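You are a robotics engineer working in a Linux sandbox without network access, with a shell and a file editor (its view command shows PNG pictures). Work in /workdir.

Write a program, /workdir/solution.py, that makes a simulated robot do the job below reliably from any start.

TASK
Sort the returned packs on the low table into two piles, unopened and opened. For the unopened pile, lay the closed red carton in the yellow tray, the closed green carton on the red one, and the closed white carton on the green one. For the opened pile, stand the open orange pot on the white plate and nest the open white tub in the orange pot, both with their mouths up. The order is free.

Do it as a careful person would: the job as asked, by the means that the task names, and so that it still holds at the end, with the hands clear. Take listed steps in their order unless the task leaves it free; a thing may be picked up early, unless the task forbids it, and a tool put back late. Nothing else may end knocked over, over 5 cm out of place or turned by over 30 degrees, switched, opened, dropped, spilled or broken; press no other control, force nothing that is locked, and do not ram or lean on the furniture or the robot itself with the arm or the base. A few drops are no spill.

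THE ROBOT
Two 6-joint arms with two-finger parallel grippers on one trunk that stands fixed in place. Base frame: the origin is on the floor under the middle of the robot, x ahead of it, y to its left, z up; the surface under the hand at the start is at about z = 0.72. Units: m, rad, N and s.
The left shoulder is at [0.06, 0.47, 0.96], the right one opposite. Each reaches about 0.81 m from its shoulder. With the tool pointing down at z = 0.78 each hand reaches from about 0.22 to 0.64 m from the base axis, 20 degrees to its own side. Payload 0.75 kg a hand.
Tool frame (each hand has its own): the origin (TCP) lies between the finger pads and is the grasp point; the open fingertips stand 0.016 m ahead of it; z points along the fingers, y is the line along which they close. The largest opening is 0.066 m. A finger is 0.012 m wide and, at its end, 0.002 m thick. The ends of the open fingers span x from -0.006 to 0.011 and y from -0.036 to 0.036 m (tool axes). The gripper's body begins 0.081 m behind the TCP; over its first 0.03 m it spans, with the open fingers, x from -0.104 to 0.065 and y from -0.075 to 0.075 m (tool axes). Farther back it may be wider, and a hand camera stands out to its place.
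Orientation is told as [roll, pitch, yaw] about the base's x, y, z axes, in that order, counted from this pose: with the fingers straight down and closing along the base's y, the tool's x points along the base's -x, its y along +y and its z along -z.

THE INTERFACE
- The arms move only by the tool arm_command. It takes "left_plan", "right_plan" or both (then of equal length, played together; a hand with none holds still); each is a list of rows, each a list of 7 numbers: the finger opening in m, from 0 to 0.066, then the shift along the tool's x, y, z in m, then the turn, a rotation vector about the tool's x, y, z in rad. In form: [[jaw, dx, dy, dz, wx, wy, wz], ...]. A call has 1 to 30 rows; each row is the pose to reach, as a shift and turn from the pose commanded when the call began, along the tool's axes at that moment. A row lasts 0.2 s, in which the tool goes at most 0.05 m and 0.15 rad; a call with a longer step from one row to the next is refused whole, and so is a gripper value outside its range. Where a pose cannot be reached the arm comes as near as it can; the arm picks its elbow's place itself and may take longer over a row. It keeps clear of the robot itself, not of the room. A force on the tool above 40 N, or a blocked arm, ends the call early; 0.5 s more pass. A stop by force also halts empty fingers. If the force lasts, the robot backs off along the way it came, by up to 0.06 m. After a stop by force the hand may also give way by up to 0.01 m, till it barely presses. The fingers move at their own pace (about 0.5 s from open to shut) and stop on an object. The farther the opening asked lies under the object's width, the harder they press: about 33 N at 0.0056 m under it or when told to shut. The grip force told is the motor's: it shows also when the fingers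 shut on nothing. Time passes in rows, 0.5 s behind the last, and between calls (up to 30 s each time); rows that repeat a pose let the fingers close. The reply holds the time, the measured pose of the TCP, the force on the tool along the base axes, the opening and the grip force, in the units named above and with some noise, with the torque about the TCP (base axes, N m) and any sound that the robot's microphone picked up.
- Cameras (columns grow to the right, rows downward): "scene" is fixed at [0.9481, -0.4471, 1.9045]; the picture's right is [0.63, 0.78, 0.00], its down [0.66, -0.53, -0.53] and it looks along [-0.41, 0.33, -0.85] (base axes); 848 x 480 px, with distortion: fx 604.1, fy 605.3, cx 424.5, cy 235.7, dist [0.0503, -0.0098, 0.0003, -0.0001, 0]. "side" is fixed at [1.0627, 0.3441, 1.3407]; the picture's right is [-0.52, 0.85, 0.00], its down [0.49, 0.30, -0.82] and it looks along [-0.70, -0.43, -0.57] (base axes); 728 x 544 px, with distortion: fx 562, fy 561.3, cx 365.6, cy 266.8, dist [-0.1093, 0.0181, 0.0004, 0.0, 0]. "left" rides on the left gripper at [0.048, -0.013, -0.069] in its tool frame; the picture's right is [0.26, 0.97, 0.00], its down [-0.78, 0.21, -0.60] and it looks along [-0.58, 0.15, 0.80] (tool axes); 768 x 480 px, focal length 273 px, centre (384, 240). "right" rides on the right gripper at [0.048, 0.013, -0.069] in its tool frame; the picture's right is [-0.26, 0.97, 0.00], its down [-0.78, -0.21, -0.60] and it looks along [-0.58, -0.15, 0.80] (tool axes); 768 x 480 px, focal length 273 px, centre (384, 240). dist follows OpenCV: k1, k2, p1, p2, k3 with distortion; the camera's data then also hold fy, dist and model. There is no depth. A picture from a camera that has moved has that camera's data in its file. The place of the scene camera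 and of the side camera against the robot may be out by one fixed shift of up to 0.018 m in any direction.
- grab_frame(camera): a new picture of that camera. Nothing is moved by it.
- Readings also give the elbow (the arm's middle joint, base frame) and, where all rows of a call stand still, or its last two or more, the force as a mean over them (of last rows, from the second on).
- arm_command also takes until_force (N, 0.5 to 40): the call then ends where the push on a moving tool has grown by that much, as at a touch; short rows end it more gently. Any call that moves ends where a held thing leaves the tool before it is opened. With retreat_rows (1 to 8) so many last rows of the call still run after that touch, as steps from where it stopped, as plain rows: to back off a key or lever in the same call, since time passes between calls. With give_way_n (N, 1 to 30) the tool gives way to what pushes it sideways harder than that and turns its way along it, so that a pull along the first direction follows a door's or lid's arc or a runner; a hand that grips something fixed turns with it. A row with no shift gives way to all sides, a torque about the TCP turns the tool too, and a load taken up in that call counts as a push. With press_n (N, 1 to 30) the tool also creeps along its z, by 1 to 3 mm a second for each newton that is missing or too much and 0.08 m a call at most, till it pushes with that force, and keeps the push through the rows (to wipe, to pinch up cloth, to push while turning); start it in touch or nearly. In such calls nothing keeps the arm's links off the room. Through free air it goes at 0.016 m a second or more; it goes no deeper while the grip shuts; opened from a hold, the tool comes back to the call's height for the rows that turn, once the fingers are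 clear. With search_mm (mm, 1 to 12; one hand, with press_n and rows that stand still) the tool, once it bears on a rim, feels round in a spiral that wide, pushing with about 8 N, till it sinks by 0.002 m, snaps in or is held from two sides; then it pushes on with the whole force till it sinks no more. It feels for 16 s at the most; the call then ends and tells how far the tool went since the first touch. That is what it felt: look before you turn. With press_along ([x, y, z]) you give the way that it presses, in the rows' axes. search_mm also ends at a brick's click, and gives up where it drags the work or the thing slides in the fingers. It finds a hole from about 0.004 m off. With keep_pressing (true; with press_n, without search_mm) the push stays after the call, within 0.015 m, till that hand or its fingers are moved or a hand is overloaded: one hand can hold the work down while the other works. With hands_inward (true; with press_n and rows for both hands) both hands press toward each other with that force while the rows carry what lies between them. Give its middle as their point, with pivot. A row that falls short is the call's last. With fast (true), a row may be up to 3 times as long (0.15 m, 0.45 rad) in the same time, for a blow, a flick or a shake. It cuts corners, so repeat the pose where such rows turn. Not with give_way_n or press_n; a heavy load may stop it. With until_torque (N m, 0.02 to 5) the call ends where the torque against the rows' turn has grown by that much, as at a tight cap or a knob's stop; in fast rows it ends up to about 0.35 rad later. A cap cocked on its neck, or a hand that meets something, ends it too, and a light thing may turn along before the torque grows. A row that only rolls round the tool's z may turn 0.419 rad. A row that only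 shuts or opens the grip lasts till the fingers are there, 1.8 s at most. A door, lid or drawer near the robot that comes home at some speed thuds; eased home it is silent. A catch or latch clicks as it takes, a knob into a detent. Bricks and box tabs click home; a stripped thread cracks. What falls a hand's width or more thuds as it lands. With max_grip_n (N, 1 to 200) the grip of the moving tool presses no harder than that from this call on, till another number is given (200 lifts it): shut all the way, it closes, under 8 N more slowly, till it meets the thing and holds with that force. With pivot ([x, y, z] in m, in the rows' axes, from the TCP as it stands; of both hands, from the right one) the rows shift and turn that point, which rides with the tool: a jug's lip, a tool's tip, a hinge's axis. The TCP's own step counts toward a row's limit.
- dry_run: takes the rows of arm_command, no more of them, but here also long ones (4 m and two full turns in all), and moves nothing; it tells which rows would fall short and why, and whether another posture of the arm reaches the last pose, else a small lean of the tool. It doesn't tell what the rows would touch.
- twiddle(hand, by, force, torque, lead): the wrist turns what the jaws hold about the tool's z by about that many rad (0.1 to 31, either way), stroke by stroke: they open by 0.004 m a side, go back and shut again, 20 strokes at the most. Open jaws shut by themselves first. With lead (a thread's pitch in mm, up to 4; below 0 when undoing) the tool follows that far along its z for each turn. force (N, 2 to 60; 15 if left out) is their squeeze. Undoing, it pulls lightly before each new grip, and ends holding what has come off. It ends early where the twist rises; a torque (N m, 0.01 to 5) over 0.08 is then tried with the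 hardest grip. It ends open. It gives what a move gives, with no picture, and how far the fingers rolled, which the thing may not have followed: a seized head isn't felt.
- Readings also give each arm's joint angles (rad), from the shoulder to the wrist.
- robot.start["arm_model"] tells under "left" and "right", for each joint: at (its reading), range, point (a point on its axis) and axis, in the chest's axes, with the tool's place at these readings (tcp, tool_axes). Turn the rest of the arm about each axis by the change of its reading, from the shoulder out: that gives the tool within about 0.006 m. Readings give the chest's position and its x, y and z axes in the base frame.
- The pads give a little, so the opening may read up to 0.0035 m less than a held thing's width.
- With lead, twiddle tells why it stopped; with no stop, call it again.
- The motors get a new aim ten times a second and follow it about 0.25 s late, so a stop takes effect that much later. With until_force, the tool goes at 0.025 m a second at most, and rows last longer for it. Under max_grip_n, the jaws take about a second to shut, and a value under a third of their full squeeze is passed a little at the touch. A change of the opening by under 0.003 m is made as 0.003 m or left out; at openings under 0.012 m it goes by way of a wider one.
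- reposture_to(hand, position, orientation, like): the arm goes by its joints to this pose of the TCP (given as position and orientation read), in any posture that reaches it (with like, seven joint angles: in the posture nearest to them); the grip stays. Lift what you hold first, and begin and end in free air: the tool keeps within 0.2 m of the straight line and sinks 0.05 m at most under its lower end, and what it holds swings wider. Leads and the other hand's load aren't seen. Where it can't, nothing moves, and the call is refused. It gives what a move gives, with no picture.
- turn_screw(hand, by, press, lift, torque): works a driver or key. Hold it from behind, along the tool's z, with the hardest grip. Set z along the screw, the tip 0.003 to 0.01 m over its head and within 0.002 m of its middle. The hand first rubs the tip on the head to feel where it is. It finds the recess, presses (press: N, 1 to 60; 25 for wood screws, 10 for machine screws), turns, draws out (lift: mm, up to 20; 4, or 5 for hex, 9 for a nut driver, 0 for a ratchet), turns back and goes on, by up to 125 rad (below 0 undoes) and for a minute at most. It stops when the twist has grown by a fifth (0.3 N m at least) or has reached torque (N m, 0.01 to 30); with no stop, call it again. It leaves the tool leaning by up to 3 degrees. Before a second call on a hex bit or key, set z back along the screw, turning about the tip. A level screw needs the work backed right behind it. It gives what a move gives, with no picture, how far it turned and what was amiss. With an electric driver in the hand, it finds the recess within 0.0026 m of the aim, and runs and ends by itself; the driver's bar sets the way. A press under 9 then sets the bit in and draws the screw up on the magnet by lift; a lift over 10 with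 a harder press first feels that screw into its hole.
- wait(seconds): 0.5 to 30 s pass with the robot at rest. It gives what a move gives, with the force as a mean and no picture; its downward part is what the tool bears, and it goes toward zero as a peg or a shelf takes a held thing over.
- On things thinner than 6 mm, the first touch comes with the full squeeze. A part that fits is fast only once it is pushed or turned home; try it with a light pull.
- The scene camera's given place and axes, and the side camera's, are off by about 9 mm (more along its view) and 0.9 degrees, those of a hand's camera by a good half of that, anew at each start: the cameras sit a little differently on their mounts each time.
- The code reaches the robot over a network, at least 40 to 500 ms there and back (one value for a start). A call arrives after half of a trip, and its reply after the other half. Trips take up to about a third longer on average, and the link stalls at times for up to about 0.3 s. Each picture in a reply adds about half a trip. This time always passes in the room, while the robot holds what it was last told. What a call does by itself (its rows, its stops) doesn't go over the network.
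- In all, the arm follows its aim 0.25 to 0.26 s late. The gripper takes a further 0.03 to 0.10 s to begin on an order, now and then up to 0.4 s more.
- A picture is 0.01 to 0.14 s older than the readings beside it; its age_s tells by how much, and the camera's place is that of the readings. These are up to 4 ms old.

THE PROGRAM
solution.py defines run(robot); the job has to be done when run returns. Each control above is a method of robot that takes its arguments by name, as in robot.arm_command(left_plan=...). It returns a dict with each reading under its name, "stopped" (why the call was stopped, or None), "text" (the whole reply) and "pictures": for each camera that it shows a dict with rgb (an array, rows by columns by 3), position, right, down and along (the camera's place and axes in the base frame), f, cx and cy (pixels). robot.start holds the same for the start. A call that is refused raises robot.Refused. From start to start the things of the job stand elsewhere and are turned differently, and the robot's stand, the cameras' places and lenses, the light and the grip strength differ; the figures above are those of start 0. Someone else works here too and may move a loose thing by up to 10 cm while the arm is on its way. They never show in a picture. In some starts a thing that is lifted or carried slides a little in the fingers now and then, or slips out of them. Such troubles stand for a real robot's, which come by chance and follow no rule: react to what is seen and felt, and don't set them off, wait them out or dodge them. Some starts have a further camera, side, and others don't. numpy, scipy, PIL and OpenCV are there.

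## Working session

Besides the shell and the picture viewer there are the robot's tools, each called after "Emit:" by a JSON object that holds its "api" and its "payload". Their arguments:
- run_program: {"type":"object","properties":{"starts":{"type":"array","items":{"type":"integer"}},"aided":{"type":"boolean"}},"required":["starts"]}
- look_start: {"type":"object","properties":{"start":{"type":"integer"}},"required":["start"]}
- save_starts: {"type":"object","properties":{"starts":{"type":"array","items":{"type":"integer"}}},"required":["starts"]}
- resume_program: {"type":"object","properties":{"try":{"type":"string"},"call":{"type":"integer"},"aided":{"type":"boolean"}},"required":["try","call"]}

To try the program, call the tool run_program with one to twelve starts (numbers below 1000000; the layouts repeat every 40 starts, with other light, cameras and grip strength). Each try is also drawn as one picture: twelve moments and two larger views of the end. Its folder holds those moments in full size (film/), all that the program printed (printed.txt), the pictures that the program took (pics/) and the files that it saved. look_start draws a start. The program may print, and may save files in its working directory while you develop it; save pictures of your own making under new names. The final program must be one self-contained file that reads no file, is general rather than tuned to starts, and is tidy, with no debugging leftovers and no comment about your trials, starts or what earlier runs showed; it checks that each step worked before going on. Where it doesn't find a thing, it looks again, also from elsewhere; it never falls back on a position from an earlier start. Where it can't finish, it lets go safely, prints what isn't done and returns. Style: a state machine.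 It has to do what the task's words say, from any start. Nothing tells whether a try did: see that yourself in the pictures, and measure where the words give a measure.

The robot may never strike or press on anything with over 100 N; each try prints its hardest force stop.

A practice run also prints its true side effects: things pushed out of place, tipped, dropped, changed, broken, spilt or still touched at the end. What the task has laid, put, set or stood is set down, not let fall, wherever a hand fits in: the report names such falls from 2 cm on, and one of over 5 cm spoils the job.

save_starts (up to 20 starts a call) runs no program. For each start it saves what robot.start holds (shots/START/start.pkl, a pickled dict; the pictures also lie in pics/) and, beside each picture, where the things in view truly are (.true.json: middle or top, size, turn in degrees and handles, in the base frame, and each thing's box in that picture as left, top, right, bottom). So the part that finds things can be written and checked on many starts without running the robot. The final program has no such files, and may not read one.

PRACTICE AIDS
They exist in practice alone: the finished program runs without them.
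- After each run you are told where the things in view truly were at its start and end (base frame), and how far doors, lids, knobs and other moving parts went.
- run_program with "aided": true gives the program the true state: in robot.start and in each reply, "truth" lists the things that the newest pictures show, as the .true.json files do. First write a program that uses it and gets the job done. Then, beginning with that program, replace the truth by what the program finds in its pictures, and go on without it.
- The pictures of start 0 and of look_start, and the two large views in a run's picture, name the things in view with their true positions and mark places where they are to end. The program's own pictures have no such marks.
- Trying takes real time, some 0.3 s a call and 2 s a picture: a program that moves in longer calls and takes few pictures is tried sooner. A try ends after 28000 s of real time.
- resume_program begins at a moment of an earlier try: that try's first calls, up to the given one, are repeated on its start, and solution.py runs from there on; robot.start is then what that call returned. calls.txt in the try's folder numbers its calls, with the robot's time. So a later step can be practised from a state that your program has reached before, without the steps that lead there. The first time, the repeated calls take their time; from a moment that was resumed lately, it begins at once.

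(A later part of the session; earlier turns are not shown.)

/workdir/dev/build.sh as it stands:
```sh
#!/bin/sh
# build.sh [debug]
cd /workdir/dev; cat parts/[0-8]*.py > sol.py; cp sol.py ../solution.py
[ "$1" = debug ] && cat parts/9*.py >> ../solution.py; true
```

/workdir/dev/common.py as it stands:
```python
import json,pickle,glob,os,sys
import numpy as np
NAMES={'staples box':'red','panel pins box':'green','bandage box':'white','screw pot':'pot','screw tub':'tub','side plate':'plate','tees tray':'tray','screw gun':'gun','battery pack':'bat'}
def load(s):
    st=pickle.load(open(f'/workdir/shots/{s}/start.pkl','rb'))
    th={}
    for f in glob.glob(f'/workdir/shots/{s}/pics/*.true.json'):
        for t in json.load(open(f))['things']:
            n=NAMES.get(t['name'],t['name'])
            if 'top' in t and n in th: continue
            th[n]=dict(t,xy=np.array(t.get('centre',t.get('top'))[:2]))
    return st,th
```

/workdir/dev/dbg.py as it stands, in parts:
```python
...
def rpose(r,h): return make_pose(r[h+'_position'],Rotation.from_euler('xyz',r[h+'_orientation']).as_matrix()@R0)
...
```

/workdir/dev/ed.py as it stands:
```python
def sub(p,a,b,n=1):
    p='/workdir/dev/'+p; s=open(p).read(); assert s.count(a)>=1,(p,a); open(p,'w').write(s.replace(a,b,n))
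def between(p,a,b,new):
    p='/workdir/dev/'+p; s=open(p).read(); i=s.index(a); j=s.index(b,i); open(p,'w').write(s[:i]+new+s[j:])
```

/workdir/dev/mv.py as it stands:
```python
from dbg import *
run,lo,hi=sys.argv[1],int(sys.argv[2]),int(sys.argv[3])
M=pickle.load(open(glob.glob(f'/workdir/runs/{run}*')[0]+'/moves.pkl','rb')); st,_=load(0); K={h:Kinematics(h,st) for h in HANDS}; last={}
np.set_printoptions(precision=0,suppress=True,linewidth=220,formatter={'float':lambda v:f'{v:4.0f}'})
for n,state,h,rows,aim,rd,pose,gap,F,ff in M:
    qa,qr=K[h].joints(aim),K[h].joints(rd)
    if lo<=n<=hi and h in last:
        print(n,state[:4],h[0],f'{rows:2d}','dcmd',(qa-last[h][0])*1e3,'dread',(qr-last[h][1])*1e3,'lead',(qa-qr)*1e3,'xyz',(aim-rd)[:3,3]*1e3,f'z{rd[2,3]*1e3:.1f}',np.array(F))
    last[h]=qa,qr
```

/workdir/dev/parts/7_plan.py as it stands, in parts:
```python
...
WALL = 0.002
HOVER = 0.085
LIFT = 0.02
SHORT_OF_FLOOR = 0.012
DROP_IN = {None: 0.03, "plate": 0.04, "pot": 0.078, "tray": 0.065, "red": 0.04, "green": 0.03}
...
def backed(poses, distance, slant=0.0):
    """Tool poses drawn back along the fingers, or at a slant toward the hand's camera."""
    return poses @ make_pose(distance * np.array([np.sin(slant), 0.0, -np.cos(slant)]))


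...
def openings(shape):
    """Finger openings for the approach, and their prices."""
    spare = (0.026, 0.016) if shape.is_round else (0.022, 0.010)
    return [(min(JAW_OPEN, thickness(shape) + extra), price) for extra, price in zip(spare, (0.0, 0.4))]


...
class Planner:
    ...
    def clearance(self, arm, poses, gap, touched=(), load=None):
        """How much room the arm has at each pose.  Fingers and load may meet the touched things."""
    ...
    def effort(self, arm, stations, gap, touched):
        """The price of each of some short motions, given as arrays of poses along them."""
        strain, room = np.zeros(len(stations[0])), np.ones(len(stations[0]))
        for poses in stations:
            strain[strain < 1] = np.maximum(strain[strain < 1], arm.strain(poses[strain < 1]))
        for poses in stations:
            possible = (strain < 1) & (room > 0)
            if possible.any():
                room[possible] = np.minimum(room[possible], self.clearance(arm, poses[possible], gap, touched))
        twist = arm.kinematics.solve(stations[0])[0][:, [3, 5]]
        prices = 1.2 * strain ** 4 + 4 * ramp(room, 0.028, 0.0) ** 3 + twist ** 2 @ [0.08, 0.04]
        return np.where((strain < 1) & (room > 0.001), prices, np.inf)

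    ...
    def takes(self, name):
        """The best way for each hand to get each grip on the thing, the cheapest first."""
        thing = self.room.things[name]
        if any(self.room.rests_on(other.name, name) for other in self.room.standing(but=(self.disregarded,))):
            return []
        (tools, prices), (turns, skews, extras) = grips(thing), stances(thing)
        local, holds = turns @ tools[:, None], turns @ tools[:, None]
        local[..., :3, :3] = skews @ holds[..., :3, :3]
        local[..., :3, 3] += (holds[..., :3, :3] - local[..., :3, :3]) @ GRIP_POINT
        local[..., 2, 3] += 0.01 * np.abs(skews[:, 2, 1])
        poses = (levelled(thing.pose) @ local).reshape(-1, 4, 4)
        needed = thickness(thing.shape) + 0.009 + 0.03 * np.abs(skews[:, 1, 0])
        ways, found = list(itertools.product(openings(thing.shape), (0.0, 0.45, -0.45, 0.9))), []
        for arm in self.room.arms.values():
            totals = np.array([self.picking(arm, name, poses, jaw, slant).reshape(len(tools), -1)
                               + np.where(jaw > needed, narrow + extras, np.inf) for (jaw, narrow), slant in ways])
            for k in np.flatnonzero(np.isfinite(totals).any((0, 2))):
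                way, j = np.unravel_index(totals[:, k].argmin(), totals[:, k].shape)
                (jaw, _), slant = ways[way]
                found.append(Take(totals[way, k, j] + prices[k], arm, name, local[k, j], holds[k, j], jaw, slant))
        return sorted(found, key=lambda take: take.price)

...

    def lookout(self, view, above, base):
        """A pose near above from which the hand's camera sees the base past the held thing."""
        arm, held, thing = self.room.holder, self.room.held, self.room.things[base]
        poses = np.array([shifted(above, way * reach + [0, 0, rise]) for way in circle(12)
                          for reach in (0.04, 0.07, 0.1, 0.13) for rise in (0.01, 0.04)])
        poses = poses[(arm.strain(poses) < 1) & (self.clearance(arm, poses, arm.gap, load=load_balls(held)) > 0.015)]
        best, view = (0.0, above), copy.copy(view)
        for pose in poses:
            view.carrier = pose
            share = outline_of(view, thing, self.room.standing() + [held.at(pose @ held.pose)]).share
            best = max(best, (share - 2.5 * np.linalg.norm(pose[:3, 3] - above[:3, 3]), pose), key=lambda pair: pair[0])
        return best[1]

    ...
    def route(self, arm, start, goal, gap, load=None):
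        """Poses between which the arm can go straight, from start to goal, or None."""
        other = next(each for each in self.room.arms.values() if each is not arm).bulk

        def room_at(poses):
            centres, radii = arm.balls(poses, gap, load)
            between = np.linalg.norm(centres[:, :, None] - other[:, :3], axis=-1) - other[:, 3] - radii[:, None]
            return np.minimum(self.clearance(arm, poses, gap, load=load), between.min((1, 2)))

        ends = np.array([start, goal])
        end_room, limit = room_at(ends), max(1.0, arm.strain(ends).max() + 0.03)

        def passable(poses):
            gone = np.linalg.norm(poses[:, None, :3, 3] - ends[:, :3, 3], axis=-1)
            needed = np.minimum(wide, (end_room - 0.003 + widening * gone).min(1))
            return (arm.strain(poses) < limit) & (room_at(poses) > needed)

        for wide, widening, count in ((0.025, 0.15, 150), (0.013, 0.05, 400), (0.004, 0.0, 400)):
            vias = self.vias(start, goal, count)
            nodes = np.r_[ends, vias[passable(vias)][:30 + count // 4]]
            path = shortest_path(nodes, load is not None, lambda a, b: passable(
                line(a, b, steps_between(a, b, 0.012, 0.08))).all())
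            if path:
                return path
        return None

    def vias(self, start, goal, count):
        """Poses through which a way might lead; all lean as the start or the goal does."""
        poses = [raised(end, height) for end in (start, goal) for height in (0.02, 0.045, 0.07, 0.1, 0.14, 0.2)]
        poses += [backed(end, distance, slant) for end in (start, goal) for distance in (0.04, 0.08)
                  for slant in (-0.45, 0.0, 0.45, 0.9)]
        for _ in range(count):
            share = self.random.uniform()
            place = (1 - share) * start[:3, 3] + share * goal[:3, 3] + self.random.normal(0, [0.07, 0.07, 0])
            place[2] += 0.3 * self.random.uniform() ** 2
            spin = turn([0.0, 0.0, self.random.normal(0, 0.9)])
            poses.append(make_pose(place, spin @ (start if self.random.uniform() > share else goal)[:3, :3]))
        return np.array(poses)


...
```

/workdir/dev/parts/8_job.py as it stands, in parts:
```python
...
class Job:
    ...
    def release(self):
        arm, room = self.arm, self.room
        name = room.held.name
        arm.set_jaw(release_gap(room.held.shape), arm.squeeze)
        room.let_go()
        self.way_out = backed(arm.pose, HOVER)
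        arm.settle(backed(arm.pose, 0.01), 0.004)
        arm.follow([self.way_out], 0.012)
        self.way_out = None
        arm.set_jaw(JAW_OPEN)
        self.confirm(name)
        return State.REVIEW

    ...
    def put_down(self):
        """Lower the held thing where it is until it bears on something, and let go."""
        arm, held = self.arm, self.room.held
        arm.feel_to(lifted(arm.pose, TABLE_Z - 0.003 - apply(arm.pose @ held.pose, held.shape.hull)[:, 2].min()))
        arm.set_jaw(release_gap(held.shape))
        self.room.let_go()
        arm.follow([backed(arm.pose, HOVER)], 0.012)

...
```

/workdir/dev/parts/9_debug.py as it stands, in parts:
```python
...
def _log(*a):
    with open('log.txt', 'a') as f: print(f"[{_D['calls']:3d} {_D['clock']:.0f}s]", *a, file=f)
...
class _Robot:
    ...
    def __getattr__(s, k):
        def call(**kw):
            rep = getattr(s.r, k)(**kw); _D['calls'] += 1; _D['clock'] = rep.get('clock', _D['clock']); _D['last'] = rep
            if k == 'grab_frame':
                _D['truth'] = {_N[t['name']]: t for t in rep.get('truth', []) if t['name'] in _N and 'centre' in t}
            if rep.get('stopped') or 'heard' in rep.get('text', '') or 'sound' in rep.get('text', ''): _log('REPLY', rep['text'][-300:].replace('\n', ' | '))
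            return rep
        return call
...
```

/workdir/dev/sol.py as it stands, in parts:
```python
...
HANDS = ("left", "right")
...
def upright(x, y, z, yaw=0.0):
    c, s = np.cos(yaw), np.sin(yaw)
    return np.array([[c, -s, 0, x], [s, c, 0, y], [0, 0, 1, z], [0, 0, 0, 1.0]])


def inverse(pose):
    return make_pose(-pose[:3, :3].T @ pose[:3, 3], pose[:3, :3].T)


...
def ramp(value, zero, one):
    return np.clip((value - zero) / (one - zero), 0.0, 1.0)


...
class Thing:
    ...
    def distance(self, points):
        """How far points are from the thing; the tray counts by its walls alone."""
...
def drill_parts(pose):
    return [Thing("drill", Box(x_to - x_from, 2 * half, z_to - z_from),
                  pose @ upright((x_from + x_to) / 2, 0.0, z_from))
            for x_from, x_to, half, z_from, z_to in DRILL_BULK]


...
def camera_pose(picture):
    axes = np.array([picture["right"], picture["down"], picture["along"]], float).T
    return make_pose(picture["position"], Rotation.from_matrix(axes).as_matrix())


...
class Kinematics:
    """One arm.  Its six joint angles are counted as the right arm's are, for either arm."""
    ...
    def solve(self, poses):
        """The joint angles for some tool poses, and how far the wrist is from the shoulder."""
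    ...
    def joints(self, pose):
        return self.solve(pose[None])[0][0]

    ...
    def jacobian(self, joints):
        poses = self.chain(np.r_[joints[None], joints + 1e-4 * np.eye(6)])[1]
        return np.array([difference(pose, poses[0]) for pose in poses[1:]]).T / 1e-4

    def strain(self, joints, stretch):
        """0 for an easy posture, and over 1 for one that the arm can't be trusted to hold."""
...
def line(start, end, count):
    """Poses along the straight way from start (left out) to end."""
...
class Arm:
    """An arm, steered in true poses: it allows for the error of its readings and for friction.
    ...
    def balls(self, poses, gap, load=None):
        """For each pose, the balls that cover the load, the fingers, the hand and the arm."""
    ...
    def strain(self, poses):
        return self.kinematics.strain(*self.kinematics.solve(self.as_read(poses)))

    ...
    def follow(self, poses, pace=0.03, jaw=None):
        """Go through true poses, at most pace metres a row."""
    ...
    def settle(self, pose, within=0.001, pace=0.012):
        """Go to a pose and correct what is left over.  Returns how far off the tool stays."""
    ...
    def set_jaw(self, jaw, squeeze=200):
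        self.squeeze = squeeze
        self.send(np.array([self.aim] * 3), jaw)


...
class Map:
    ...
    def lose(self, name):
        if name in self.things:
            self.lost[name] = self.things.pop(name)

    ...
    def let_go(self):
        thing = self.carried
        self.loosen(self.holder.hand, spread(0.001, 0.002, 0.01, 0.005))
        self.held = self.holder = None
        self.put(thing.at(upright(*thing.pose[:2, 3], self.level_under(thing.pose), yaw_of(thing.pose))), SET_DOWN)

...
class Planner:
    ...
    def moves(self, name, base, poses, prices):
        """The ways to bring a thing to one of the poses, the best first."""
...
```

View /workdir/runs/006_start17/film.png

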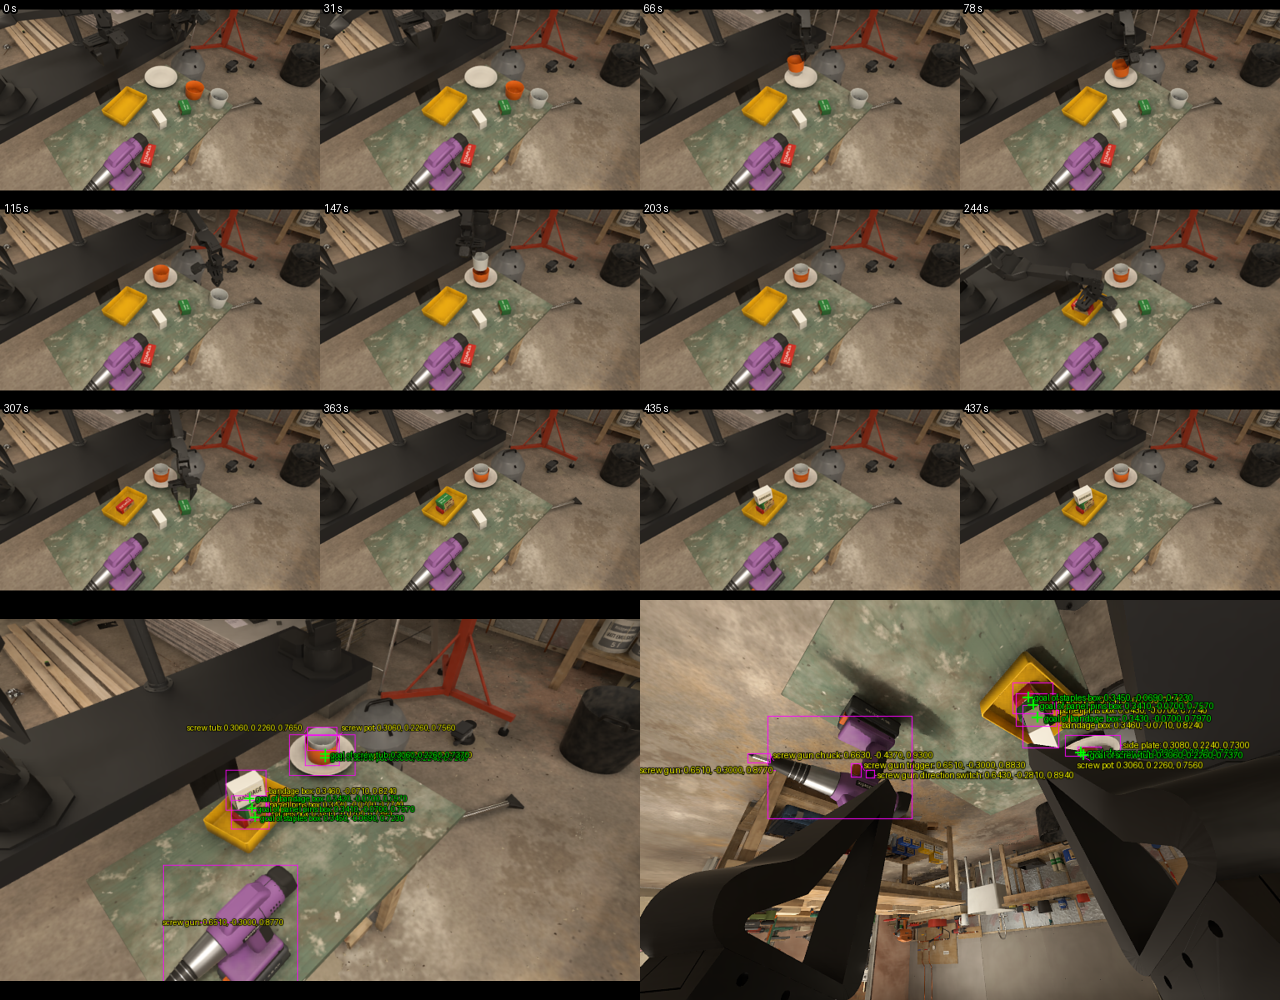

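```bash
cd /workdir/dev; export OMP_NUM_THREADS=1 OPENBLAS_NUM_THREADS=1; python mv.py 006_start17 160 192; sed -n '/^\[15[0-9]/,/^\[190/p' ../runs/006_start17/log.txt | grep -v '#' | cut -c1-150; echo; python mv.py 006_start0 141 226 | cut -c1-14,84-200 | awk 'NR%1==0' | head -70
```

```text
160 gras r  2 dcmd [  -4   13  -21    4   12   -7] dread [  -2   15  -22    0    5   -4] lead [  -3    9   -4   -8    4    2] xyz [   1   -3   -4] z761.6 [ -22  -18    4]
161 gras r  2 dcmd [  -8    9  -12    5  -10   -9] dread [  -7   12  -18    9   -0  -14] lead [  -3    7    2  -12   -5    7] xyz [   1   -3   -4] z759.7 [ -24  -18    6]
162 gras r  3 dcmd [  -6    9   -7   -6   -2   -2] dread [  -7    7   -4   -3   -0   -1] lead [  -3    8   -1  -14   -7    5] xyz [   2   -3   -4] z756.7 [ -23  -17    6]
163 gras r  2 dcmd [  -6   13  -18    8   -2   -8] dread [  -5   11  -13    1   -3   -3] lead [  -3   11   -6   -7   -6    0] xyz [   2   -2   -4] z754.3 [ -22  -15    7]
164 gras r  2 dcmd [  -7   14  -20    5   10  -12] dread [  -8   20  -30   10    7  -15] lead [  -2    6    4  -12   -4    3] xyz [   0   -3   -4] z750.9 [ -19  -14    5]
165 gras r  2 dcmd [  -4    7   -6   -6  -13   -5] dread [  -3    2    4   -2  -13   -5] lead [  -2   11   -6  -15   -4    3] xyz [   2   -3   -4] z749.2 [ -23  -16    7]
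166 gras r  3 dcmd [  -7   18  -26    7   17   -7] dread [  -4   28  -45   -1   24   -9] lead [  -4    1   13   -8  -12    5] xyz [   1   -4   -4] z745.8 [ -20  -14    5]
167 gras r  2 dcmd [  -8    3    1    6  -22   -6] dread [  -8    1    1    6  -22   -3] lead [  -4    3   14   -7  -12    2] xyz [  -0   -4   -6] z745.5 [  -2   -1    4]
169 gras r  2 dcmd [  -1   -1   22   -6   11    1] dread [  -1   -0   13   -3   -1   -5] lead [  -4    2   23  -10    0    7] xyz [  -3   -8   -8] z741.5 [   3    3    3]
170 gras r  2 dcmd [   6    3  -23    8    7    8] dread [   1   -0   -1    0   13   11] lead [   0    5    2   -3   -5    4] xyz [  -0   -0   -3] z741.5 [ -21  -18    5]
171 gras r  2 dcmd [   1    3   -9    3  -13  -12] dread [   1    2  -11    9   -2  -12] lead [  -0    5    3   -9  -17    4] xyz [   1    0   -3] z743.2 [ -22  -17    7]
173 gras r  3 dcmd [   0    0    0    0    0    0] dread [   1   -1   -1    2  -13   -2] lead [  -1    7    4  -11   -4    6] xyz [  -0   -3   -5] z744.5 [ -22  -17    7]
174 lift r  3 dcmd [  -0  -74   24    9   33  -16] dread [   1  -17   12   13   38  -12] lead [  -2  -51   16  -15  -10    2] xyz [   8    2   28] z749.0 [  28   20  -14]
180 carr r  9 dcmd [ 110 -570  939  -59 -473 -166] dread [ 110 -585  954  -84 -474 -149] lead [  -1  -36    1   10   -9  -15] xyz [   4    5   18] z807.7 [  14   13  -11]
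186 carr r 18 dcmd [  17   61 -163 1103  335 3556] dread [  14   57 -167 1111  332 3541] lead [   2  -32    5    2   -6   -0] xyz [   2    3   15] z820.8 [  10    8  -11]
189 carr r  3 dcmd [  32  -95  174   14  -90  -32] dread [  36  -98  177    8  -95  -24] lead [  -2  -29    2    8   -1   -7] xyz [   2    3   13] z820.9 [  14   13  -10]
190 alig r  2 dcmd [  -6   37   -0    9   10   -4] dread [  -1    0    1   10    7   -2] lead [  -6    8    2    7    3   -9] xyz [   0   -2   -4] z821.2 [  -5   -3   -1]
191 alig r  2 dcmd [  -1    3   -1   -1  -13   -2] dread [  -1    1   -1   -1   -6   -8] lead [  -6   10    2    7   -4   -3] xyz [   1   -2   -5] z821.1 [  -1   -1    2]
192 alig r  2 dcmd [   1    2    0   -0    1   10] dread [  -1   -0    1    1   -2    7] lead [  -4   12    1    6   -1   -0] xyz [  -0   -2   -6] z821.0 [  -0    0    2]
[151 184s]   drill (array([ 648., -304.]), -85)
[151 184s] CHOOSE (real 287) err [ 1.  -4.2  1.7 -4.  -1.2  0.4]
[151 184s]   MOVE red->tray right lean 25 skew 21 at [ 0.  0. 18.] jaw 0.066 slant -0.45 price 5.4/6.0
[151 184s] APPROACH (real 300) err [ 1.6 -0.9  1.9 -1.1 -0.4  0.9]
[152 203s]   jaw 0.066 gap 0.0659
[157 211s]   settle off 0.7
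[158 211s] GRASP (real 328) err [-1.4 -2.1  2.6 -1.8 -0.4  1.8]
[167 221s]   feel short 0.0 left [-1.7 -1.3 -2.  -0.4  0.5 -0.1]
[171 224s]   settle off 1.0
[173 226s]   jaw 0.000 gap 0.0480
[173 226s] LIFT (real 350) err [-1.  -2.4  3.2 -1.9 -0.4  1.7]
[175 229s] REPLY hest position: [-0.0, -0.0001, 0.9601] | chest axes: [[1.0, 0.0, 0.0], [0.0, 1.0, 0.0], [0.0, 0.0, 1.0]] | stops so far: 1, the harde
[175 229s] TROUBLE Trouble('the right arm stopped: stopped in row 3 (right hand): the force on the tool passed its limit at 40 N (the readings are fro
[175 229s] RECOVER (real 356) err [-1.  -2.4  3.2 -1.9 -0.4  1.7]
[179 229s] CARRY (real 366) err [-1.  -2.4  2.6 -2.2 -0.5  1.7]
[181 244s] REPLY est position: [-0.0, -0.0001, 0.9601] | chest axes: [[1.0, 0.0, 0.0], [0.0, 1.0, 0.0], [0.0, 0.0, 1.0]] | stops so far: 2, the hardes
[181 244s] TROUBLE Trouble('the right arm stopped: stopped in row 25 (right hand): the force on the tool passed its limit at 40 N (the readings are fr
[181 244s] RECOVER (real 388) err [ 1.5 -1.   2.5 -0.3 -0.7  1.4]
[185 244s] CARRY (real 397) err [-0.8 -0.5 -1.5 -0.4 -1.1  1.1]
[188 252s]   held 0.98 gap 0.0447 vs plan [ 4.7  0.9  7.2 -3.2 -0.8  1.5] tilt 1.4
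[189 254s] ALIGN (real 411) err [ 0.3 -2.1 -2.4 -0.6 -2.   1.5]
[193 258s]   settle off 1.1
[194 258s]   held 0.97 gap 0.0447 vs plan [ 4.9  1.1  7.3 -3.3 -0.3  1.2] tilt 0.4
[195 258s] SET_DOWN (real 421) err [-0.4 -1.9 -3.8 -0.9 -2.1  1.3]
[212 279s]   feel short 0.0 left [-0.1 -1.4 -2.1 -0.4  0.1  0. ]
[212 279s] RELEASE (real 451) err [-0.5 -2.  -3.8 -0.8 -2.   1.5]
[213 281s]   jaw 0.054 gap 0.0547
[214 282s]   settle off 3.5
[216 285s]   jaw 0.066 gap 0.0657
[217 285s] REVIEW (real 460) err [-0.6 -2.3 -3.8 -0.7 -2.   1.2]
[222 291s]   drill (array([ 649.2, -302.6]), -86)
[222 291s] CHOOSE (real 476) err [ 1.4 -1.6  0.4 -0.8 -0.4  0.8]
[222 291s]   MOVE green->red left lean 25 skew 0 at [ 0.  0. 24.] jaw 0.066 slant 0.0 price 0.3/0.4
[222 291s] APPROACH (real 477) err [ 2.  -3.3  2.4 -3.9 -1.2  0.4]
[223 298s]   jaw 0.066 gap 0.0659
[229 307s]   settle off 1.0
[230 307s] GRASP (real 492) err [ 1.9  2.2  2.  -3.4  0.4  2.3]
[239 317s]   feel short 0.0 left [-1.1 -0.4  0.2 -0.1 -0.  -0.1]
[241 319s]   jaw 0.000 gap 0.0493
[241 319s] LIFT (real 506) err [ 1.9  2.4  1.5 -3.4  0.4  2.3]
[243 322s]   settle off 0.8
[244 322s]   held 0.92 gap 0.0491 vs plan [-1.5  0.4  0.4 -0.6 -0.6 -0.4] tilt 0.5
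[244 322s] CARRY (real 511) err [ 1.8  2.3  0.4 -3.2  0.4  2.2]
[248 330s]   held 0.93 gap 0.0491 vs plan [-1.8  0.4  0.6 -0.9 -0.9 -0.1] tilt 0.2
[249 333s] ALIGN (real 532) err [ 0.   0.2  1.6 -2.8  2.   2.1]
[251 335s]   settle off 1.0
[252 335s]   held 0.96 gap 0.0491 vs plan [-1.5  0.3  0.5 -0.6 -0.6 -0. ] tilt 0.6
[254 335s] SET_DOWN (real 540) err [-0.7  1.   1.1 -2.9  1.9  1.7]
[266 351s]   feel short 0.0 left [-0.6  0.6 -3.4  0.3  0.1  0. ]
[266 351s] RELEASE (real 559) err [-0.6  1.1  1.1 -2.9  1.8  2. ]
[267 353s]   jaw 0.059 gap 0.0594
[269 355s]   settle off 2.1
[271 358s]   jaw 0.066 gap 0.0659
[272 358s] REVIEW (real 567) err [ 0.3  0.6  2.4 -3.2  1.3  1.7]
[277 363s]   drill (array([ 648.1, -304.3]), -86)
[277 363s] CHOOSE (real 580) err [ 1.6 -2.9  2.3 -4.  -1.1  0.4]
[277 363s]   MOVE white->green left lean 40 skew 0 at [ 0. -0. 40.] jaw 0.062 slant 0.0 price 1.3/1.4
[277 363s] APPROACH (real 581) err [ 1.6 -2.9  2.3 -4.  -1.1  0.4]
[278 370s]   jaw 0.062 gap 0.0620
[286 381s]   settle off 1.0
[287 381s] GRASP (real 598) err [-2.3  3.6 -2.1 -2.8  2.7  0.9]
[296 391s]   feel short 0.0 left [-0.8 -0.4  0.  -0.   0.   0.1]
[298 394s]   jaw 0.000 gap 0.0386
[298 394s] LIFT (real 611) err [-2.3  3.  -3.2 -3.   2.4  0.8]
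[300 396s]   settle off 1.2
[301 396s]   held 0.92 gap 0.0386 vs plan [-1.   1.2 -0.8 -0.6 -0.3  0.1] tilt 0.7
[301 396s] CARRY (real 614) err [-2.2  2.7 -3.  -3.   2.4  0.7]
[304 400s]   held 0.84 gap 0.0386 vs plan [-1.   1.2 -0.8 -0.6 -0.2 -0. ] tilt 1.8
[305 403s] ALIGN (real 629) err [ 4.2 -0.4  2.3 -3.1  1.8  3.1]
[311 409s]   settle off 2.3
[312 409s]   held 0.86 gap 0.0386 vs plan [-3.5  0.8  7.9 -0.3 -6.8  0.7] tilt 6.5
[315 412s]   settle off 0.8
[316 412s]   held 0.87 gap 0.0386 vs plan [-3.5  0.8  8.  -0.2 -6.9  0.7] tilt 0.6
[318 412s] SET_DOWN (real 653) err [ 0.6  1.5  2.5 -2.8  1.7  2.4]
[327 423s]   feel short 0.0 left [-0.4  1.5 -4.2  0.6  0.  -0.2]
[327 423s] RELEASE (real 672) err [ 0.7  1.7  2.5 -2.7  1.5  2.6]
[328 424s]   jaw 0.049 gap 0.0486
[330 426s]   settle off 1.0
[332 430s]   jaw 0.066 gap 0.0657
[333 430s] REVIEW (real 683) err [ 1.2  0.6  4.1 -3.4  1.1  2.3]
[338 435s]   drill (array([ 648.7, -303.3]), -86)
[338 435s] CHOOSE (real 697) err [ 1.3 -2.6  2.7 -4.  -1.2  0.3]
[338 435s] FINISH (real 697) err [ 1.3 -2.6  2.7 -4.  -1.2  0.3]

141 appr l 16 2  395] lead [  -1   16   -9    1    3    4] xyz [   1   -2   -4] z1015.7 [  -7   17   -8]
142 appr l  7 -113] lead [   1   15    6    1   -1   -2] xyz [  -1    4   -7] z846.8 [   1   -4    6]
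144 appr l  3  -21] lead [   2   16    4    1    1   -3] xyz [  -1    4   -7] z810.0 [   0   -4    7]
146 appr l  5   18] lead [  -1   18    2    6   -2   -1] xyz [  -1    4   -8] z776.6 [   2   -3    6]
148 gras l  2    4] lead [  -0   15    5    7   -4   -4] xyz [  -1    4   -7] z772.7 [  -1   -0    6]
149 gras l  2    1] lead [   2   16    8    8   -7   -4] xyz [  -1    5   -8] z770.3 [   2   -4    6]
150 gras l  3   -0] lead [   1   12   11    9   -7   -3] xyz [  -2    5   -7] z765.3 [   1   -3    6]
151 gras l  2    3] lead [  -0   14    6    6    2   -3] xyz [  -2    5   -7] z762.3 [   1   -5    6]
152 gras l  2    0] lead [   1   15   -8    4   -1   -4] xyz [   1    0   -5] z759.3 [  -7   10    7]
153 gras l  2    3] lead [   1   11   -3    5   -8   -6] xyz [   1   -0   -4] z755.2 [  -9   11    6]
154 gras l  2   -5] lead [   1   15    7    9   -2   -7] xyz [  -1    6   -7] z753.0 [   2   -4    5]
155 gras l  3   -1] lead [   3   13    7    2   -2    3] xyz [  -2    5   -7] z748.3 [   1   -4    6]
156 gras l  2   12] lead [   1   15    5    2   -1   -3] xyz [  -2    5   -7] z745.4 [   1   -2    6]
158 gras l  3   -2] lead [   1   11    4   -2    2   -0] xyz [  -2    4   -5] z743.7 [   3   -6    6]
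159 lift l  3   14] lead [   2  -30    7    3    0    6] xyz [   3   -2   11] z761.2 [   7   -8  -11]
160 lift l  2   12] lead [   2  -33    9    9   -8   -0] xyz [   4   -3   12] z763.1 [  10  -15  -12]
162 set_ l  3  -18] lead [   2  -33   13   11   -9   -6] xyz [   3   -2   11] z761.7 [   9  -14  -11]
163 set_ l  3  -19] lead [   3  -26   12    8  -11   -8] xyz [   3   -1    8] z761.7 [   8  -13  -11]
164 rele l  3   -6] lead [   1  -26   12    5  -10   -2] xyz [   1   -2    8] z761.9 [   9  -13   -9]
165 rele l  2   14] lead [  -5  -26   -2    3    2   -5] xyz [   2   -6   11] z771.0 [   2    0  -11]
166 rele l  8   27] lead [  -3  -22  -12    1    7   -1] xyz [   2   -5   12] z843.5 [   1    1  -10]
167 rele l  3   -3] lead [  -3  -21   -9    3    1    2] xyz [   2   -5   11] z844.5 [   1    2  -10]
169 revi l 10   17] lead [   3  -14  -12    0   12    6] xyz [  -0    2    8] z1063.3 [   0   -2   -9]
170 revi l 14 -343] lead [ -16  -13  -17   18   -6  -19] xyz [   0   -1    9] z1118.7 [   2   -1   -6]
175 appr l  3    1] lead [ -23   -4  -10   20   -3  -20] xyz [  -0   -3    4] z1123.7 [   4   -2    0]
176 appr l 19 5  551] lead [  -3   16   -8   -0   -6    8] xyz [   0   -4   -3] z976.6 [  -4   13   -2]
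177 appr l  5 -168] lead [   3   18   -9   -1   -7    2] xyz [   2   -2   -5] z881.7 [  -5   13    1]
179 appr l  4 -129] lead [   6   16   -9   -6   -6    9] xyz [   2   -1   -5] z808.5 [  -7   14    4]
181 appr l  5   30] lead [   3   13    9    1   -4    4] xyz [  -2    5   -7] z775.4 [   0   -4    5]
183 gras l  2    2] lead [   3   15   11    2   -7    3] xyz [  -2    6   -8] z772.9 [   1   -3    6]
184 gras l  3    5] lead [   3   15   13    4  -11   -0] xyz [  -2    6   -8] z768.7 [   0   -4    6]
185 gras l  2   -1] lead [   3   15   11    5   -7   -5] xyz [  -2    6   -8] z764.6 [   1   -4    6]
186 gras l  2    0] lead [   3   14   12    7   -5   -5] xyz [  -2    7   -8] z761.1 [   2   -3    6]
187 gras l  2   -1] lead [   2   16    6    6   -1   -4] xyz [  -1    6   -7] z757.8 [  -1    0    5]
188 gras l  2    3] lead [   2   13   -2    8   -5   -0] xyz [   1    2   -5] z754.3 [  -8   12    5]
189 gras l  2    2] lead [   2   17    5    6   -1   -2] xyz [  -2    6   -8] z751.9 [   1   -3    6]
190 gras l  2   -2] lead [   2   15   -4    8   -7   -2] xyz [   1    1   -5] z747.5 [  -9   12    5]
191 gras l  2   -1] lead [   3   15   11    5  -11    1] xyz [  -2    6   -8] z745.2 [   1   -4    5]
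193 gras l  3   -1] lead [   2   13   10    4   -7    2] xyz [  -2    5   -7] z743.9 [   3   -8    6]
194 lift l  3   25] lead [   1  -33   11    4   -4   -3] xyz [   2   -2   11] z759.5 [   8  -14  -13]
195 lift l  2   -7] lead [   0  -32   10    8   -8   -5] xyz [   3   -3   11] z763.9 [   9  -14  -12]
197 carr l  7   94] lead [  -4    8   -9    6   -3    3] xyz [   0   -3   -2] z775.4 [ -11   20    2]
198 alig l  2    6] lead [   3    6   -6    5   -8    2] xyz [   3   -1   -1] z773.8 [ -11   18    2]
199 alig l  2   -1] lead [   4  -31   10    4   -1    1] xyz [   4   -0   14] z773.5 [   6  -11   -8]
200 alig l  2    2] lead [   3  -33    5   11   -2   -1] xyz [   5   -2   16] z771.4 [  12  -20  -10]
201 alig l  2   -0] lead [   1  -34   -7   10   -3   -7] xyz [   7   -6   20] z773.6 [  -3    4  -10]
203 alig l  2   -2] lead [  -0  -44   11    1   -9    4] xyz [   3   -5   20] z772.7 [  14  -23  -11]
204 alig l  2    6] lead [  -1  -42    7    4   -4    5] xyz [   3   -5   20] z775.9 [  14  -21  -11]
206 set_ l  2   -2] lead [  -1    0    2    4    1   -0] xyz [  -0    1   -0] z775.4 [   4   -8    1]
207 set_ l  3   -2] lead [  -0    8   -6    8   -6   -1] xyz [   2   -1   -2] z773.8 [ -11   18    2]
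208 set_ l  4   -4] lead [  -0    7   10    7  -12   -1] xyz [  -1    2   -6] z765.8 [   2   -5    2]
209 set_ l  3   -1] lead [  -0    4   11    6  -15   -2] xyz [  -0    1   -4] z759.7 [  -5    5    4]
210 set_ l  2   -2] lead [  -0    6   10    8  -11   -4] xyz [  -1    2   -6] z758.9 [   0   -2    3]
211 set_ l  3   -3] lead [  -1    3    1    9   -9   -6] xyz [   1   -0   -1] z753.0 [ -11   19    3]
212 set_ l  2   -8] lead [  -2    5    9    9   -5   -3] xyz [  -1    3   -5] z750.6 [   3   -5    2]
213 set_ l  2   -1] lead [  -3    3    2    9  -11   -2] xyz [   0   -1   -2] z747.2 [ -11   20    2]
214 set_ l  3   -5] lead [  -1    9   11   -1   -9    2] xyz [  -3    3   -7] z745.4 [   7  -11    6]
215 rele l  3    0] lead [  -1   10    8   -0   -6    2] xyz [  -3    3   -7] z745.3 [   2   -6    0]
216 rele l  2   10] lead [  -0  -35   10    3   -6   -2] xyz [   3   -4   16] z749.8 [   9  -13   -8]
217 rele l  2   -6] lead [   4  -37   11    7  -17   -7] xyz [   6   -4   17] z753.9 [   7  -13   -8]
218 rele l  8    8] lead [  -1  -32   -8   -3    2    4] xyz [   2   -6   19] z828.2 [  -1    2  -10]
219 rele l  3    1] lead [  -1  -31   -6    3    1    3] xyz [   3   -5   18] z828.9 [  -0    1   -8]
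221 revi l  6  112] lead [  -2  -46   17    1  -13   -3] xyz [  -1    1   19] z968.2 [  -1    0   -9]
222 revi l 16  -519] lead [ -21  -11  -11   15   -2  -25] xyz [  -1   -3    6] z1120.2 [   5   -2   -5]
```

```bash
cd /workdir/dev; export OMP_NUM_THREADS=1 OPENBLAS_NUM_THREADS=1; R=../runs/006_start0; ls $R/pics | grep -v -e png -e '_\(left\|right\|side\|scene\).json' | head -3; grep -e drill -e MOVE $R/log.txt | cut -c1-100; cat > t12.py <<'EOF'
# clearance of arm to true drill along a run
from dbg import *
import re
run=sys.argv[1]; s=int(run.split('start')[1]); st,th=load(s%40)
M=pickle.load(open(f'/workdir/runs/{run}/moves.pkl','rb'))
class Fake:
    def __init__(s,st): s.start=st
    def grab_frame(s,camera): return {'pictures':s.start['pictures']}
arms={h:Arm(Fake(st),h) for h in HANDS}
D=drill_parts(upright(*th['gun']['xy'],.72,np.radians(th['gun']['yaw'])))
for n,state,h,rows,aim,rd,pose,gap,F,ff in M:
    a=arms[h]; a.reading=rd; a.as_read=lambda p:p@inverse(pose)@rd
    c,r=a.balls(pose[None],gap); d=np.array([t.distance(c[0])-r for t in D]); i,j=np.unravel_index(d.argmin(),d.shape)
    if d.min()<float(sys.argv[2]): print(n,state,h,f'{d.min()*1e3:.0f} part {i} ball {j-34}',F,f'stretch {a.kinematics.solve(rd[None])[1][0]:.3f}')
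EOF
python t12.py 006_start0 0.012 | awk '{printf "%s; ", $0} END {print ""}' | cut -c1-5000
```

```text
[ 16 10s]   drill (array([353.9, 301.9]), 95)
[ 22 36s]   drill (array([350.9, 301. ]), 94)
[ 22 36s]   MOVE pot->plate right lean 35 skew 0 at [12.1 45.3 39. ] jaw 0.028 slant 0.0 price 0.8/1
[ 72 105s]   drill (array([349.6, 302.2]), 93)
[ 72 105s]   MOVE tub->pot right lean 35 skew 0 at [-29.9 -29.9  62. ] jaw 0.028 slant 0.0 price 0.6
[139 190s]   drill (array([349.4, 300.4]), 93)
[139 190s]   MOVE red->None left lean 15 skew 7 at [ 0.  0. 18.] jaw 0.066 slant -0.45 price 2.2/7.6
[174 254s]   drill (array([346.5, 296.9]), 95)
[174 254s]   MOVE red->None left lean 15 skew 7 at [ 0.  0. 18.] jaw 0.066 slant -0.45 price 2.4/7.7
[226 336s]   drill (array([346.6, 297.5]), 94)
[226 336s]   MOVE red->tray left lean 30 skew 0 at [ 0.  0. 18.] jaw 0.066 slant 0.0 price 0.6/4.2
[286 422s]   drill (array([347.6, 297.1]), 94)
[286 422s]   MOVE green->red left lean 35 skew 0 at [ 0.  0. 24.] jaw 0.066 slant 0.0 price 0.7/0.9
[351 501s]   drill (array([348.2, 297.3]), 94)
[351 501s]   MOVE white->green left lean 35 skew 0 at [ 0.  0. 40.] jaw 0.062 slant 0.0 price 0.8/1.
[412 577s]   drill (array([349.1, 298. ]), 94)
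166 release left -8 part 2 ball 4 [0.7, 0.9, -10.2] stretch 0.420; 167 release left -8 part 2 ball 4 [1.0, 1.8, -10.0] stretch 0.420; 275 set_down left 11 part 4 ball 18 [-25.0, 12.9, 8.1] stretch 0.572; 276 release left 10 part 4 ball 19 [-9.7, 5.5, 5.6] stretch 0.573; 
```

```bash
cd /workdir/dev; export OMP_NUM_THREADS=1 OPENBLAS_NUM_THREADS=1; cat > t13.py <<'EOF'
# phantom force model
from dbg import *
st,_=load(0); K={h:Kinematics(h,st) for h in HANDS}
for d in sorted(glob.glob('/workdir/runs/006*')):
  M=pickle.load(open(d+'/moves.pkl','rb'))
  for H in HANDS:
    A=[];b=[];L=[];S=[]
    for n,state,h,rows,aim,rd,pose,gap,F,ff in M:
        if h!=H: continue
        q=K[h].joints(rd); lead=K[h].joints(aim)-q; Ji=np.linalg.inv(K[h].jacobian(q)).T[:3]
        A.append(np.c_[Ji*lead,Ji[:,1:3]]); b.append(F); L.append(lead); S.append(K[h].solve(rd[None])[1][0])
    if len(A)<30: continue
    A=np.concatenate(A); F=np.array(b); b=F.ravel(); k=np.linalg.lstsq(A,b,rcond=None)[0]; S=np.array(S); N=np.linalg.norm(F,axis=1)
    print(d[-7:],H,'K',k,'res %.1f'%np.std(A@k-b),'lead5/95',np.percentile(L,[5,95],axis=0)[:,:3].T.ravel()*1e3, 'max|F| by stretch',[int(N[(S>a)&(S<=c)].max(initial=0)) for a,c in ((0,.35),(.35,.45),(.45,.52),(.52,.55),(.55,.57),(.57,.585),(.585,.61))])
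EOF
python t13.py; python - <<'EOF'
from dbg import *
st,_=load(0); K={h:Kinematics(h,st) for h in HANDS}
M=pickle.load(open('/workdir/runs/006_start17/moves.pkl','rb'))
for n,state,h,rows,aim,rd,pose,gap,F,ff in M:
    if n in (160,173,174,180,186): print(n,K[h].solve(rd[None])[1]*1e3,np.degrees(K[h].joints(rd)),F)
EOF
```

```text
_start0 left K [ -30.4 -125.  -155.     2.9  159.3   41.8   -1.5   -0.2] res 5.5 lead5/95 [-15.2   4.  -45.4  15.7 -12.6  12. ] max|F| by stretch [0, 21, 27, 31, 35, 32, 0]
_start0 right K [  32.9 -103.5 -124.7   81.7  166.3  -62.8   -1.2   -0.4] res 5.8 lead5/95 [ -3.6   8.9 -37.7  15.  -16.7  10.2] max|F| by stretch [0, 13, 20, 26, 27, 34, 31]
start17 left K [ -67.7  -98.   -54.7 -157.1   35.   113.    -1.     1. ] res 5.9 lead5/95 [ -8.1   1.5 -48.9  13.8  -8.4  17.1] max|F| by stretch [13, 16, 20, 26, 24, 27, 0]
start17 right K [ -27.2 -146.   -73.5  121.7  146.    14.1   -0.2    0.5] res 5.6 lead5/95 [ -5.9  10.3 -30.6  17.7 -10.7  13.2] max|F| by stretch [0, 21, 19, 0, 27, 37, 32]
start31 left K [ -23.6 -134.3 -129.9  -57.7  160.1   40.4   -1.2   -0.3] res 4.9 lead5/95 [-14.6   3.4 -38.6  15.2 -17.8  13.9] max|F| by stretch [0, 14, 22, 28, 28, 29, 0]
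start31 right K [  23.4 -111.6 -137.1   42.4   85.   -13.5   -0.7   -0. ] res 4.3 lead5/95 [ -2.7   5.5 -34.2  15.6 -11.9  14. ] max|F| by stretch [12, 18, 0, 27, 0, 31, 0]
_start8 left K [ -27.4 -108.1 -130.4   -0.1  178.8   14.3   -2.1   -0.2] res 5.4 lead5/95 [ -7.8   5.3 -43.7  13.2  -8.7  14.8] max|F| by stretch [0, 13, 25, 28, 28, 33, 0]
_start8 right K [  -7.6  -81.1 -146.5  112.9  137.2   -4.3   -1.6    0.1] res 6.1 lead5/95 [ -3.6   6.2 -41.4  13.9  -9.   17.9] max|F| by stretch [0, 16, 20, 25, 32, 32, 0]
160 [572.9] [ 38.1  62.2  49.2 -28.3  55.5 -83.3] [-21.9, -17.5, 4.4]
173 [582.4] [ 35.8  66.8  43.2 -26.7  54.9 -86.6] [-22.3, -17.1, 6.6]
174 [581.4] [ 35.8  65.8  43.9 -26.   57.2 -87.3] [28.4, 20.4, -14.1]
180 [438.3] [ 42.1  32.3  98.6 -30.8  30.  -95.8] [14.0, 12.7, -10.9]
186 [471.7] [ 42.9  35.6  89.   32.9  49.  107.1] [9.8, 7.7, -10.9]
```

```bash
cd /workdir/dev; export OMP_NUM_THREADS=1 OPENBLAS_NUM_THREADS=1; R=../runs/006_start17; grep -E '^\[(17[6-9]|18[0-7]) ' $R/log.txt | grep '#' | cut -c1-170;  sed -n 174,188p $R/calls.txt | tr '\n' ';'; python - <<'EOF'
from dbg import *
st,_=load(17); K=Kinematics('right',st); nominal=inverse(rpose(st,'right'))@camera_pose(st['pictures']['right'])
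R='/workdir/runs/006_start17/pics/'
for f in sorted(glob.glob(R+'*_right.json')):
    n=int(f.split('/')[-1][:3])
    if 215<n<260:
        j=json.load(open(f)); P=camera_pose(j)@inverse(nominal); print(n,P[:3,3]*1e3,np.degrees(K.joints(P)),K.solve(P[None])[1]*1e3)
EOF
```

```text
[176 229s]   #49 scene: tra 0.78/0.7[-3,-2,-1] gre 0.88/1.0[0,-3,-1] pla 0.98/0.8[1,-2,0] whi 0.93/0.8[-1,-2,0] pot 0.89/0.8[0,-1,0] tub 0.86/0.6[0,-1,1] red* 0.70/0.6[-2
[177 229s]   #50 side: tra 0.76/1.0[-3,-1,-1] gre 0.85/1.0[0,-2,-1] pla 0.96/0.9[1,-1,0] whi 0.91/1.0[-1,-2,0] pot 0.79/0.8[0,-2,0] tub 0.72/0.7[1,-1,1] red* 0.77/0.8[-2,
[178 229s]   #51 left: tra 0.86/0.8[-3,-1,-1] gre 0.87/1.0[0,-2,-1] pla 0.99/0.7[1,-2,0] whi 0.85/1.0[-1,-2,0] pot 0.76/0.8[0,-2,0] tub 0.80/0.7[0,0,1] red* 0.74/0.7[-2,-
[179 229s]   #52 right: whi 0.84/0.2[-1,-2,0] red* 0.68/0.9[0,-2,1]
[182 244s]   #53 scene: tra 0.82/0.7[-3,-1,-1] gre 0.87/1.0[1,-2,-1] pla 0.99/0.7[2,-2,0] whi 0.93/0.9[0,-2,0] pot 0.88/0.8[0,-1,0] tub 0.86/0.6[1,0,1] red* 0.81/0.8[2,-3
[183 244s]   #54 side: tra 0.74/1.0[-2,-1,-1] gre 0.85/1.0[0,-2,-1] pla 0.96/0.9[2,-1,0] whi 0.92/1.0[0,-2,0] pot 0.82/0.8[0,-2,0] tub 0.72/0.7[1,-1,1] red* 0.46/0.7[2,-3
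[184 244s]   #55 left: tra 0.94/0.8[-2,-1,-1] gre 0.87/1.0[1,-2,-1] pla 0.99/0.7[2,-2,0] whi 0.85/1.0[1,-2,0] pot 0.78/0.8[1,-2,0] tub 0.82/0.7[1,0,1] red* 0.73/0.5[0,-2,
[185 244s]   #56 right: tra 0.71/0.3[-2,-1,-1] red* 0.95/0.8[-1,-2,-1]
[187 252s]   #57 right: tra 0.57/0.6[-2,-1,-1] whi 0.74/0.4[0,-1,0] red* 0.98/0.8[0,0,-1]
174 228.2 s arm_command;175 229.2 s arm_command;176 229.3 s grab_frame;177 230.3 s grab_frame;178 231.0 s grab_frame;179 232.0 s grab_frame;180 238.2 s arm_command;181 244.0 s arm_command;182 244.1 s grab_frame;183 244.8 s grab_frame;184 245.8 s grab_frame;185 246.6 s grab_frame;186 251.5 s arm_command;187 251.6 s grab_frame;188 251.9 s grab_frame;222 [341.6 -80.7 820.9] [ 44.8  30.   99.3  34.4  43.5 105.2] [435.7]
223 [341.4 -81.  820.7] [ 44.8  30.   99.3  34.4  43.5 105.2] [435.5]
247 [ 350.7 -115.9  832.6] [ 40.1  26.3 103.5  36.1  45.6  98.7] [420.]
252 [ 336.3 -386.4 1128.4] [  3.7 -20.5 100.5  19.2  89.3 -57.8] [431.]
```

```bash
cd /workdir/dev; export OMP_NUM_THREADS=1 OPENBLAS_NUM_THREADS=1; python - <<'EOF'
from dbg import *
st,_=load(17); K=Kinematics('right',st); nominal=inverse(rpose(st,'right'))@camera_pose(st['pictures']['right'])
R='/workdir/runs/006_start17/pics/'
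for f in sorted(glob.glob(R+'*_right.json')):
    n=int(f.split('/')[-1][:3])
    if 190<n<222:
        j=json.load(open(f)); P=camera_pose(j)@inverse(nominal); print(n,P[:3,3]*1e3,np.degrees(K.joints(P)),K.solve(P[None])[1]*1e3)
print(np.degrees(K.limits).T)
print(sorted(x.split('/')[-1] for x in glob.glob(R+'2[01]*.png')))
EOF
cat ../runs/006_start17/pics/222_right.json | head -c 600
```

```text
193 [ 622.8 -157.1  745.5] [ 35.7  67.   42.7 -27.   55.3 -86.3] [583.2]
197 [ 620.5 -158.   743.3] [ 35.8  67.1  42.8 -26.7  55.8 -86.6] [583.1]
205 [ 617.9 -156.8  756.3] [ 35.9  65.3  43.7 -26.1  56.9 -87.5] [581.7]
212 [ 427.3 -120.   855.1] [ 41.2  59.2  35.7   6.6 108.7  22. ] [592.1]
214 [374.4 -65.  820.5] [ 43.   35.6  89.1  33.1  48.9 107. ] [471.4]
215 [374.4 -65.  820.6] [ 43.   35.6  89.1  33.   48.9 107.1] [471.4]
[[-175. -104.    2. -175. -105. -175.]
 [ 175.   70.  178.  175.  126.  175.]]
['202_scene.png', '203_side.png', '204_left.png', '205_right.png', '209_scene.png', '210_side.png', '211_left.png', '212_right.png', '214_right.png', '215_right.png']
{"position": [0.3605, -0.0651, 0.9029], "right": [0.9742, -0.115, -0.1942], "down": [-0.0708, -0.9726, 0.2213], "along": [-0.2144, -0.2018, -0.9557], "f": 272.7, "cx": 384.0, "cy": 240.0, "age_s": 0.041}
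```

```bash
cd /workdir/dev; export OMP_NUM_THREADS=1 OPENBLAS_NUM_THREADS=1; cat > /tmp/e1.py <<'EOF'
import sys; sys.path.insert(0,'/workdir/dev')
from ed import *
sub('parts/7_plan.py','HOVER = 0.085\n','HOVER = 0.085\nSLANTS = (0.0, 0.45, -0.45, 0.9)\n')
sub('parts/7_plan.py','openings(thing.shape), (0.0, 0.45, -0.45, 0.9))','openings(thing.shape), SLANTS)')
sub('parts/7_plan.py','''for distance in (0.04, 0.08)
                  for slant in (-0.45, 0.0, 0.45, 0.9)]''','''for distance in (0.04, 0.08)
                  for slant in SLANTS]''')
sub('parts/7_plan.py','    def lookout(self','''    def way_out(self, arm, name):
        """The end of the freest straight way on which the open fingers can leave a thing."""
        def price(slant):
            poses = line(arm.pose, backed(arm.pose, HOVER, slant), 6)
            tight = ramp(self.clearance(arm, poses, arm.gap, (name,)), 0.02, -0.01)
            flat = ramp(poses[-1, 2, 3] - arm.pose[2, 3], 0.055, 0.03)
            return (tight ** 2).sum() + 0.3 * abs(slant) + flat + 2 * ramp(arm.strain(poses).max(), 0.95, 1.1)

        return backed(arm.pose, HOVER, min(SLANTS, key=price))

    def lookout(self''')
between('parts/7_plan.py','        end_room, limit = room_at(ends)','            vias = self.vias','''        end_room, end_strain = room_at(ends), arm.strain(ends)

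        def passable(poses):
            gone = np.linalg.norm(poses[:, None, :3, 3] - ends[:, :3, 3], axis=-1)
            needed = np.minimum(wide, (end_room - 0.003 + widening * gone).min(1))
            limit = np.maximum(easy, (end_strain + 0.05 - 0.6 * gone).max(1))
            return (arm.strain(poses) < limit) & (room_at(poses) > needed)

        for wide, widening, easy, count in ((0.025, 0.15, 0.7, 150), (0.025, 0.15, 0.95, 150),
                                            (0.013, 0.05, 1.0, 400), (0.004, 0.0, 1.0, 400)):
''')
sub('parts/7_plan.py','prices = 1.2 * strain ** 4','prices = 1.6 * strain ** 4')
between('parts/8_job.py','        self.way_out = backed(arm.pose, HOVER)\n','        arm.follow([self.way_out], 0.012)\n        self.way_out = None','''        self.way_out = self.planner.way_out(arm, name)
        arm.settle(line(arm.pose, self.way_out, 8)[0], 0.004)
''')
sub('parts/8_job.py','''        arm.follow([backed(arm.pose, HOVER)], 0.012)''','''        arm.follow([self.planner.way_out(arm, held.name)], 0.012)''')
sub('parts/8_job.py','''            room.let_go()
            room.lose(name)
            arm.set_jaw(jaw)
            if self.way_out is None:
                self.way_out = backed(arm.pose, 0.03)''','''            room.let_go()
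            room.lose(name)
            arm.set_jaw(jaw)
            if self.way_out is None:
                self.way_out = self.planner.way_out(arm, name)''')
sub('parts/9_debug.py',"_log('REPLY', rep['text'][-300:].replace('\\n', ' | '))","_log('REPLY', [l for l in rep['text'].split('\\n') if 'ft_force' in l or 'heard' in l or 'sound' in l or '_position' in l])")
EOF
python /tmp/e1.py; ./build.sh debug; timeout 500 python t8.py "[0,17]"
```

```text
0  pot:r35/1.0 tub:r35/1.1 red>T:l15r7s/8.1(11s) red:l35/5.0(20s) gre:l40/1.2 whi:l40/1.3
17  pot:l4/0.0 tub:l15/0.4 red:r25r11s/6.6 gre:l25/0.3 whi:l40/1.4
```

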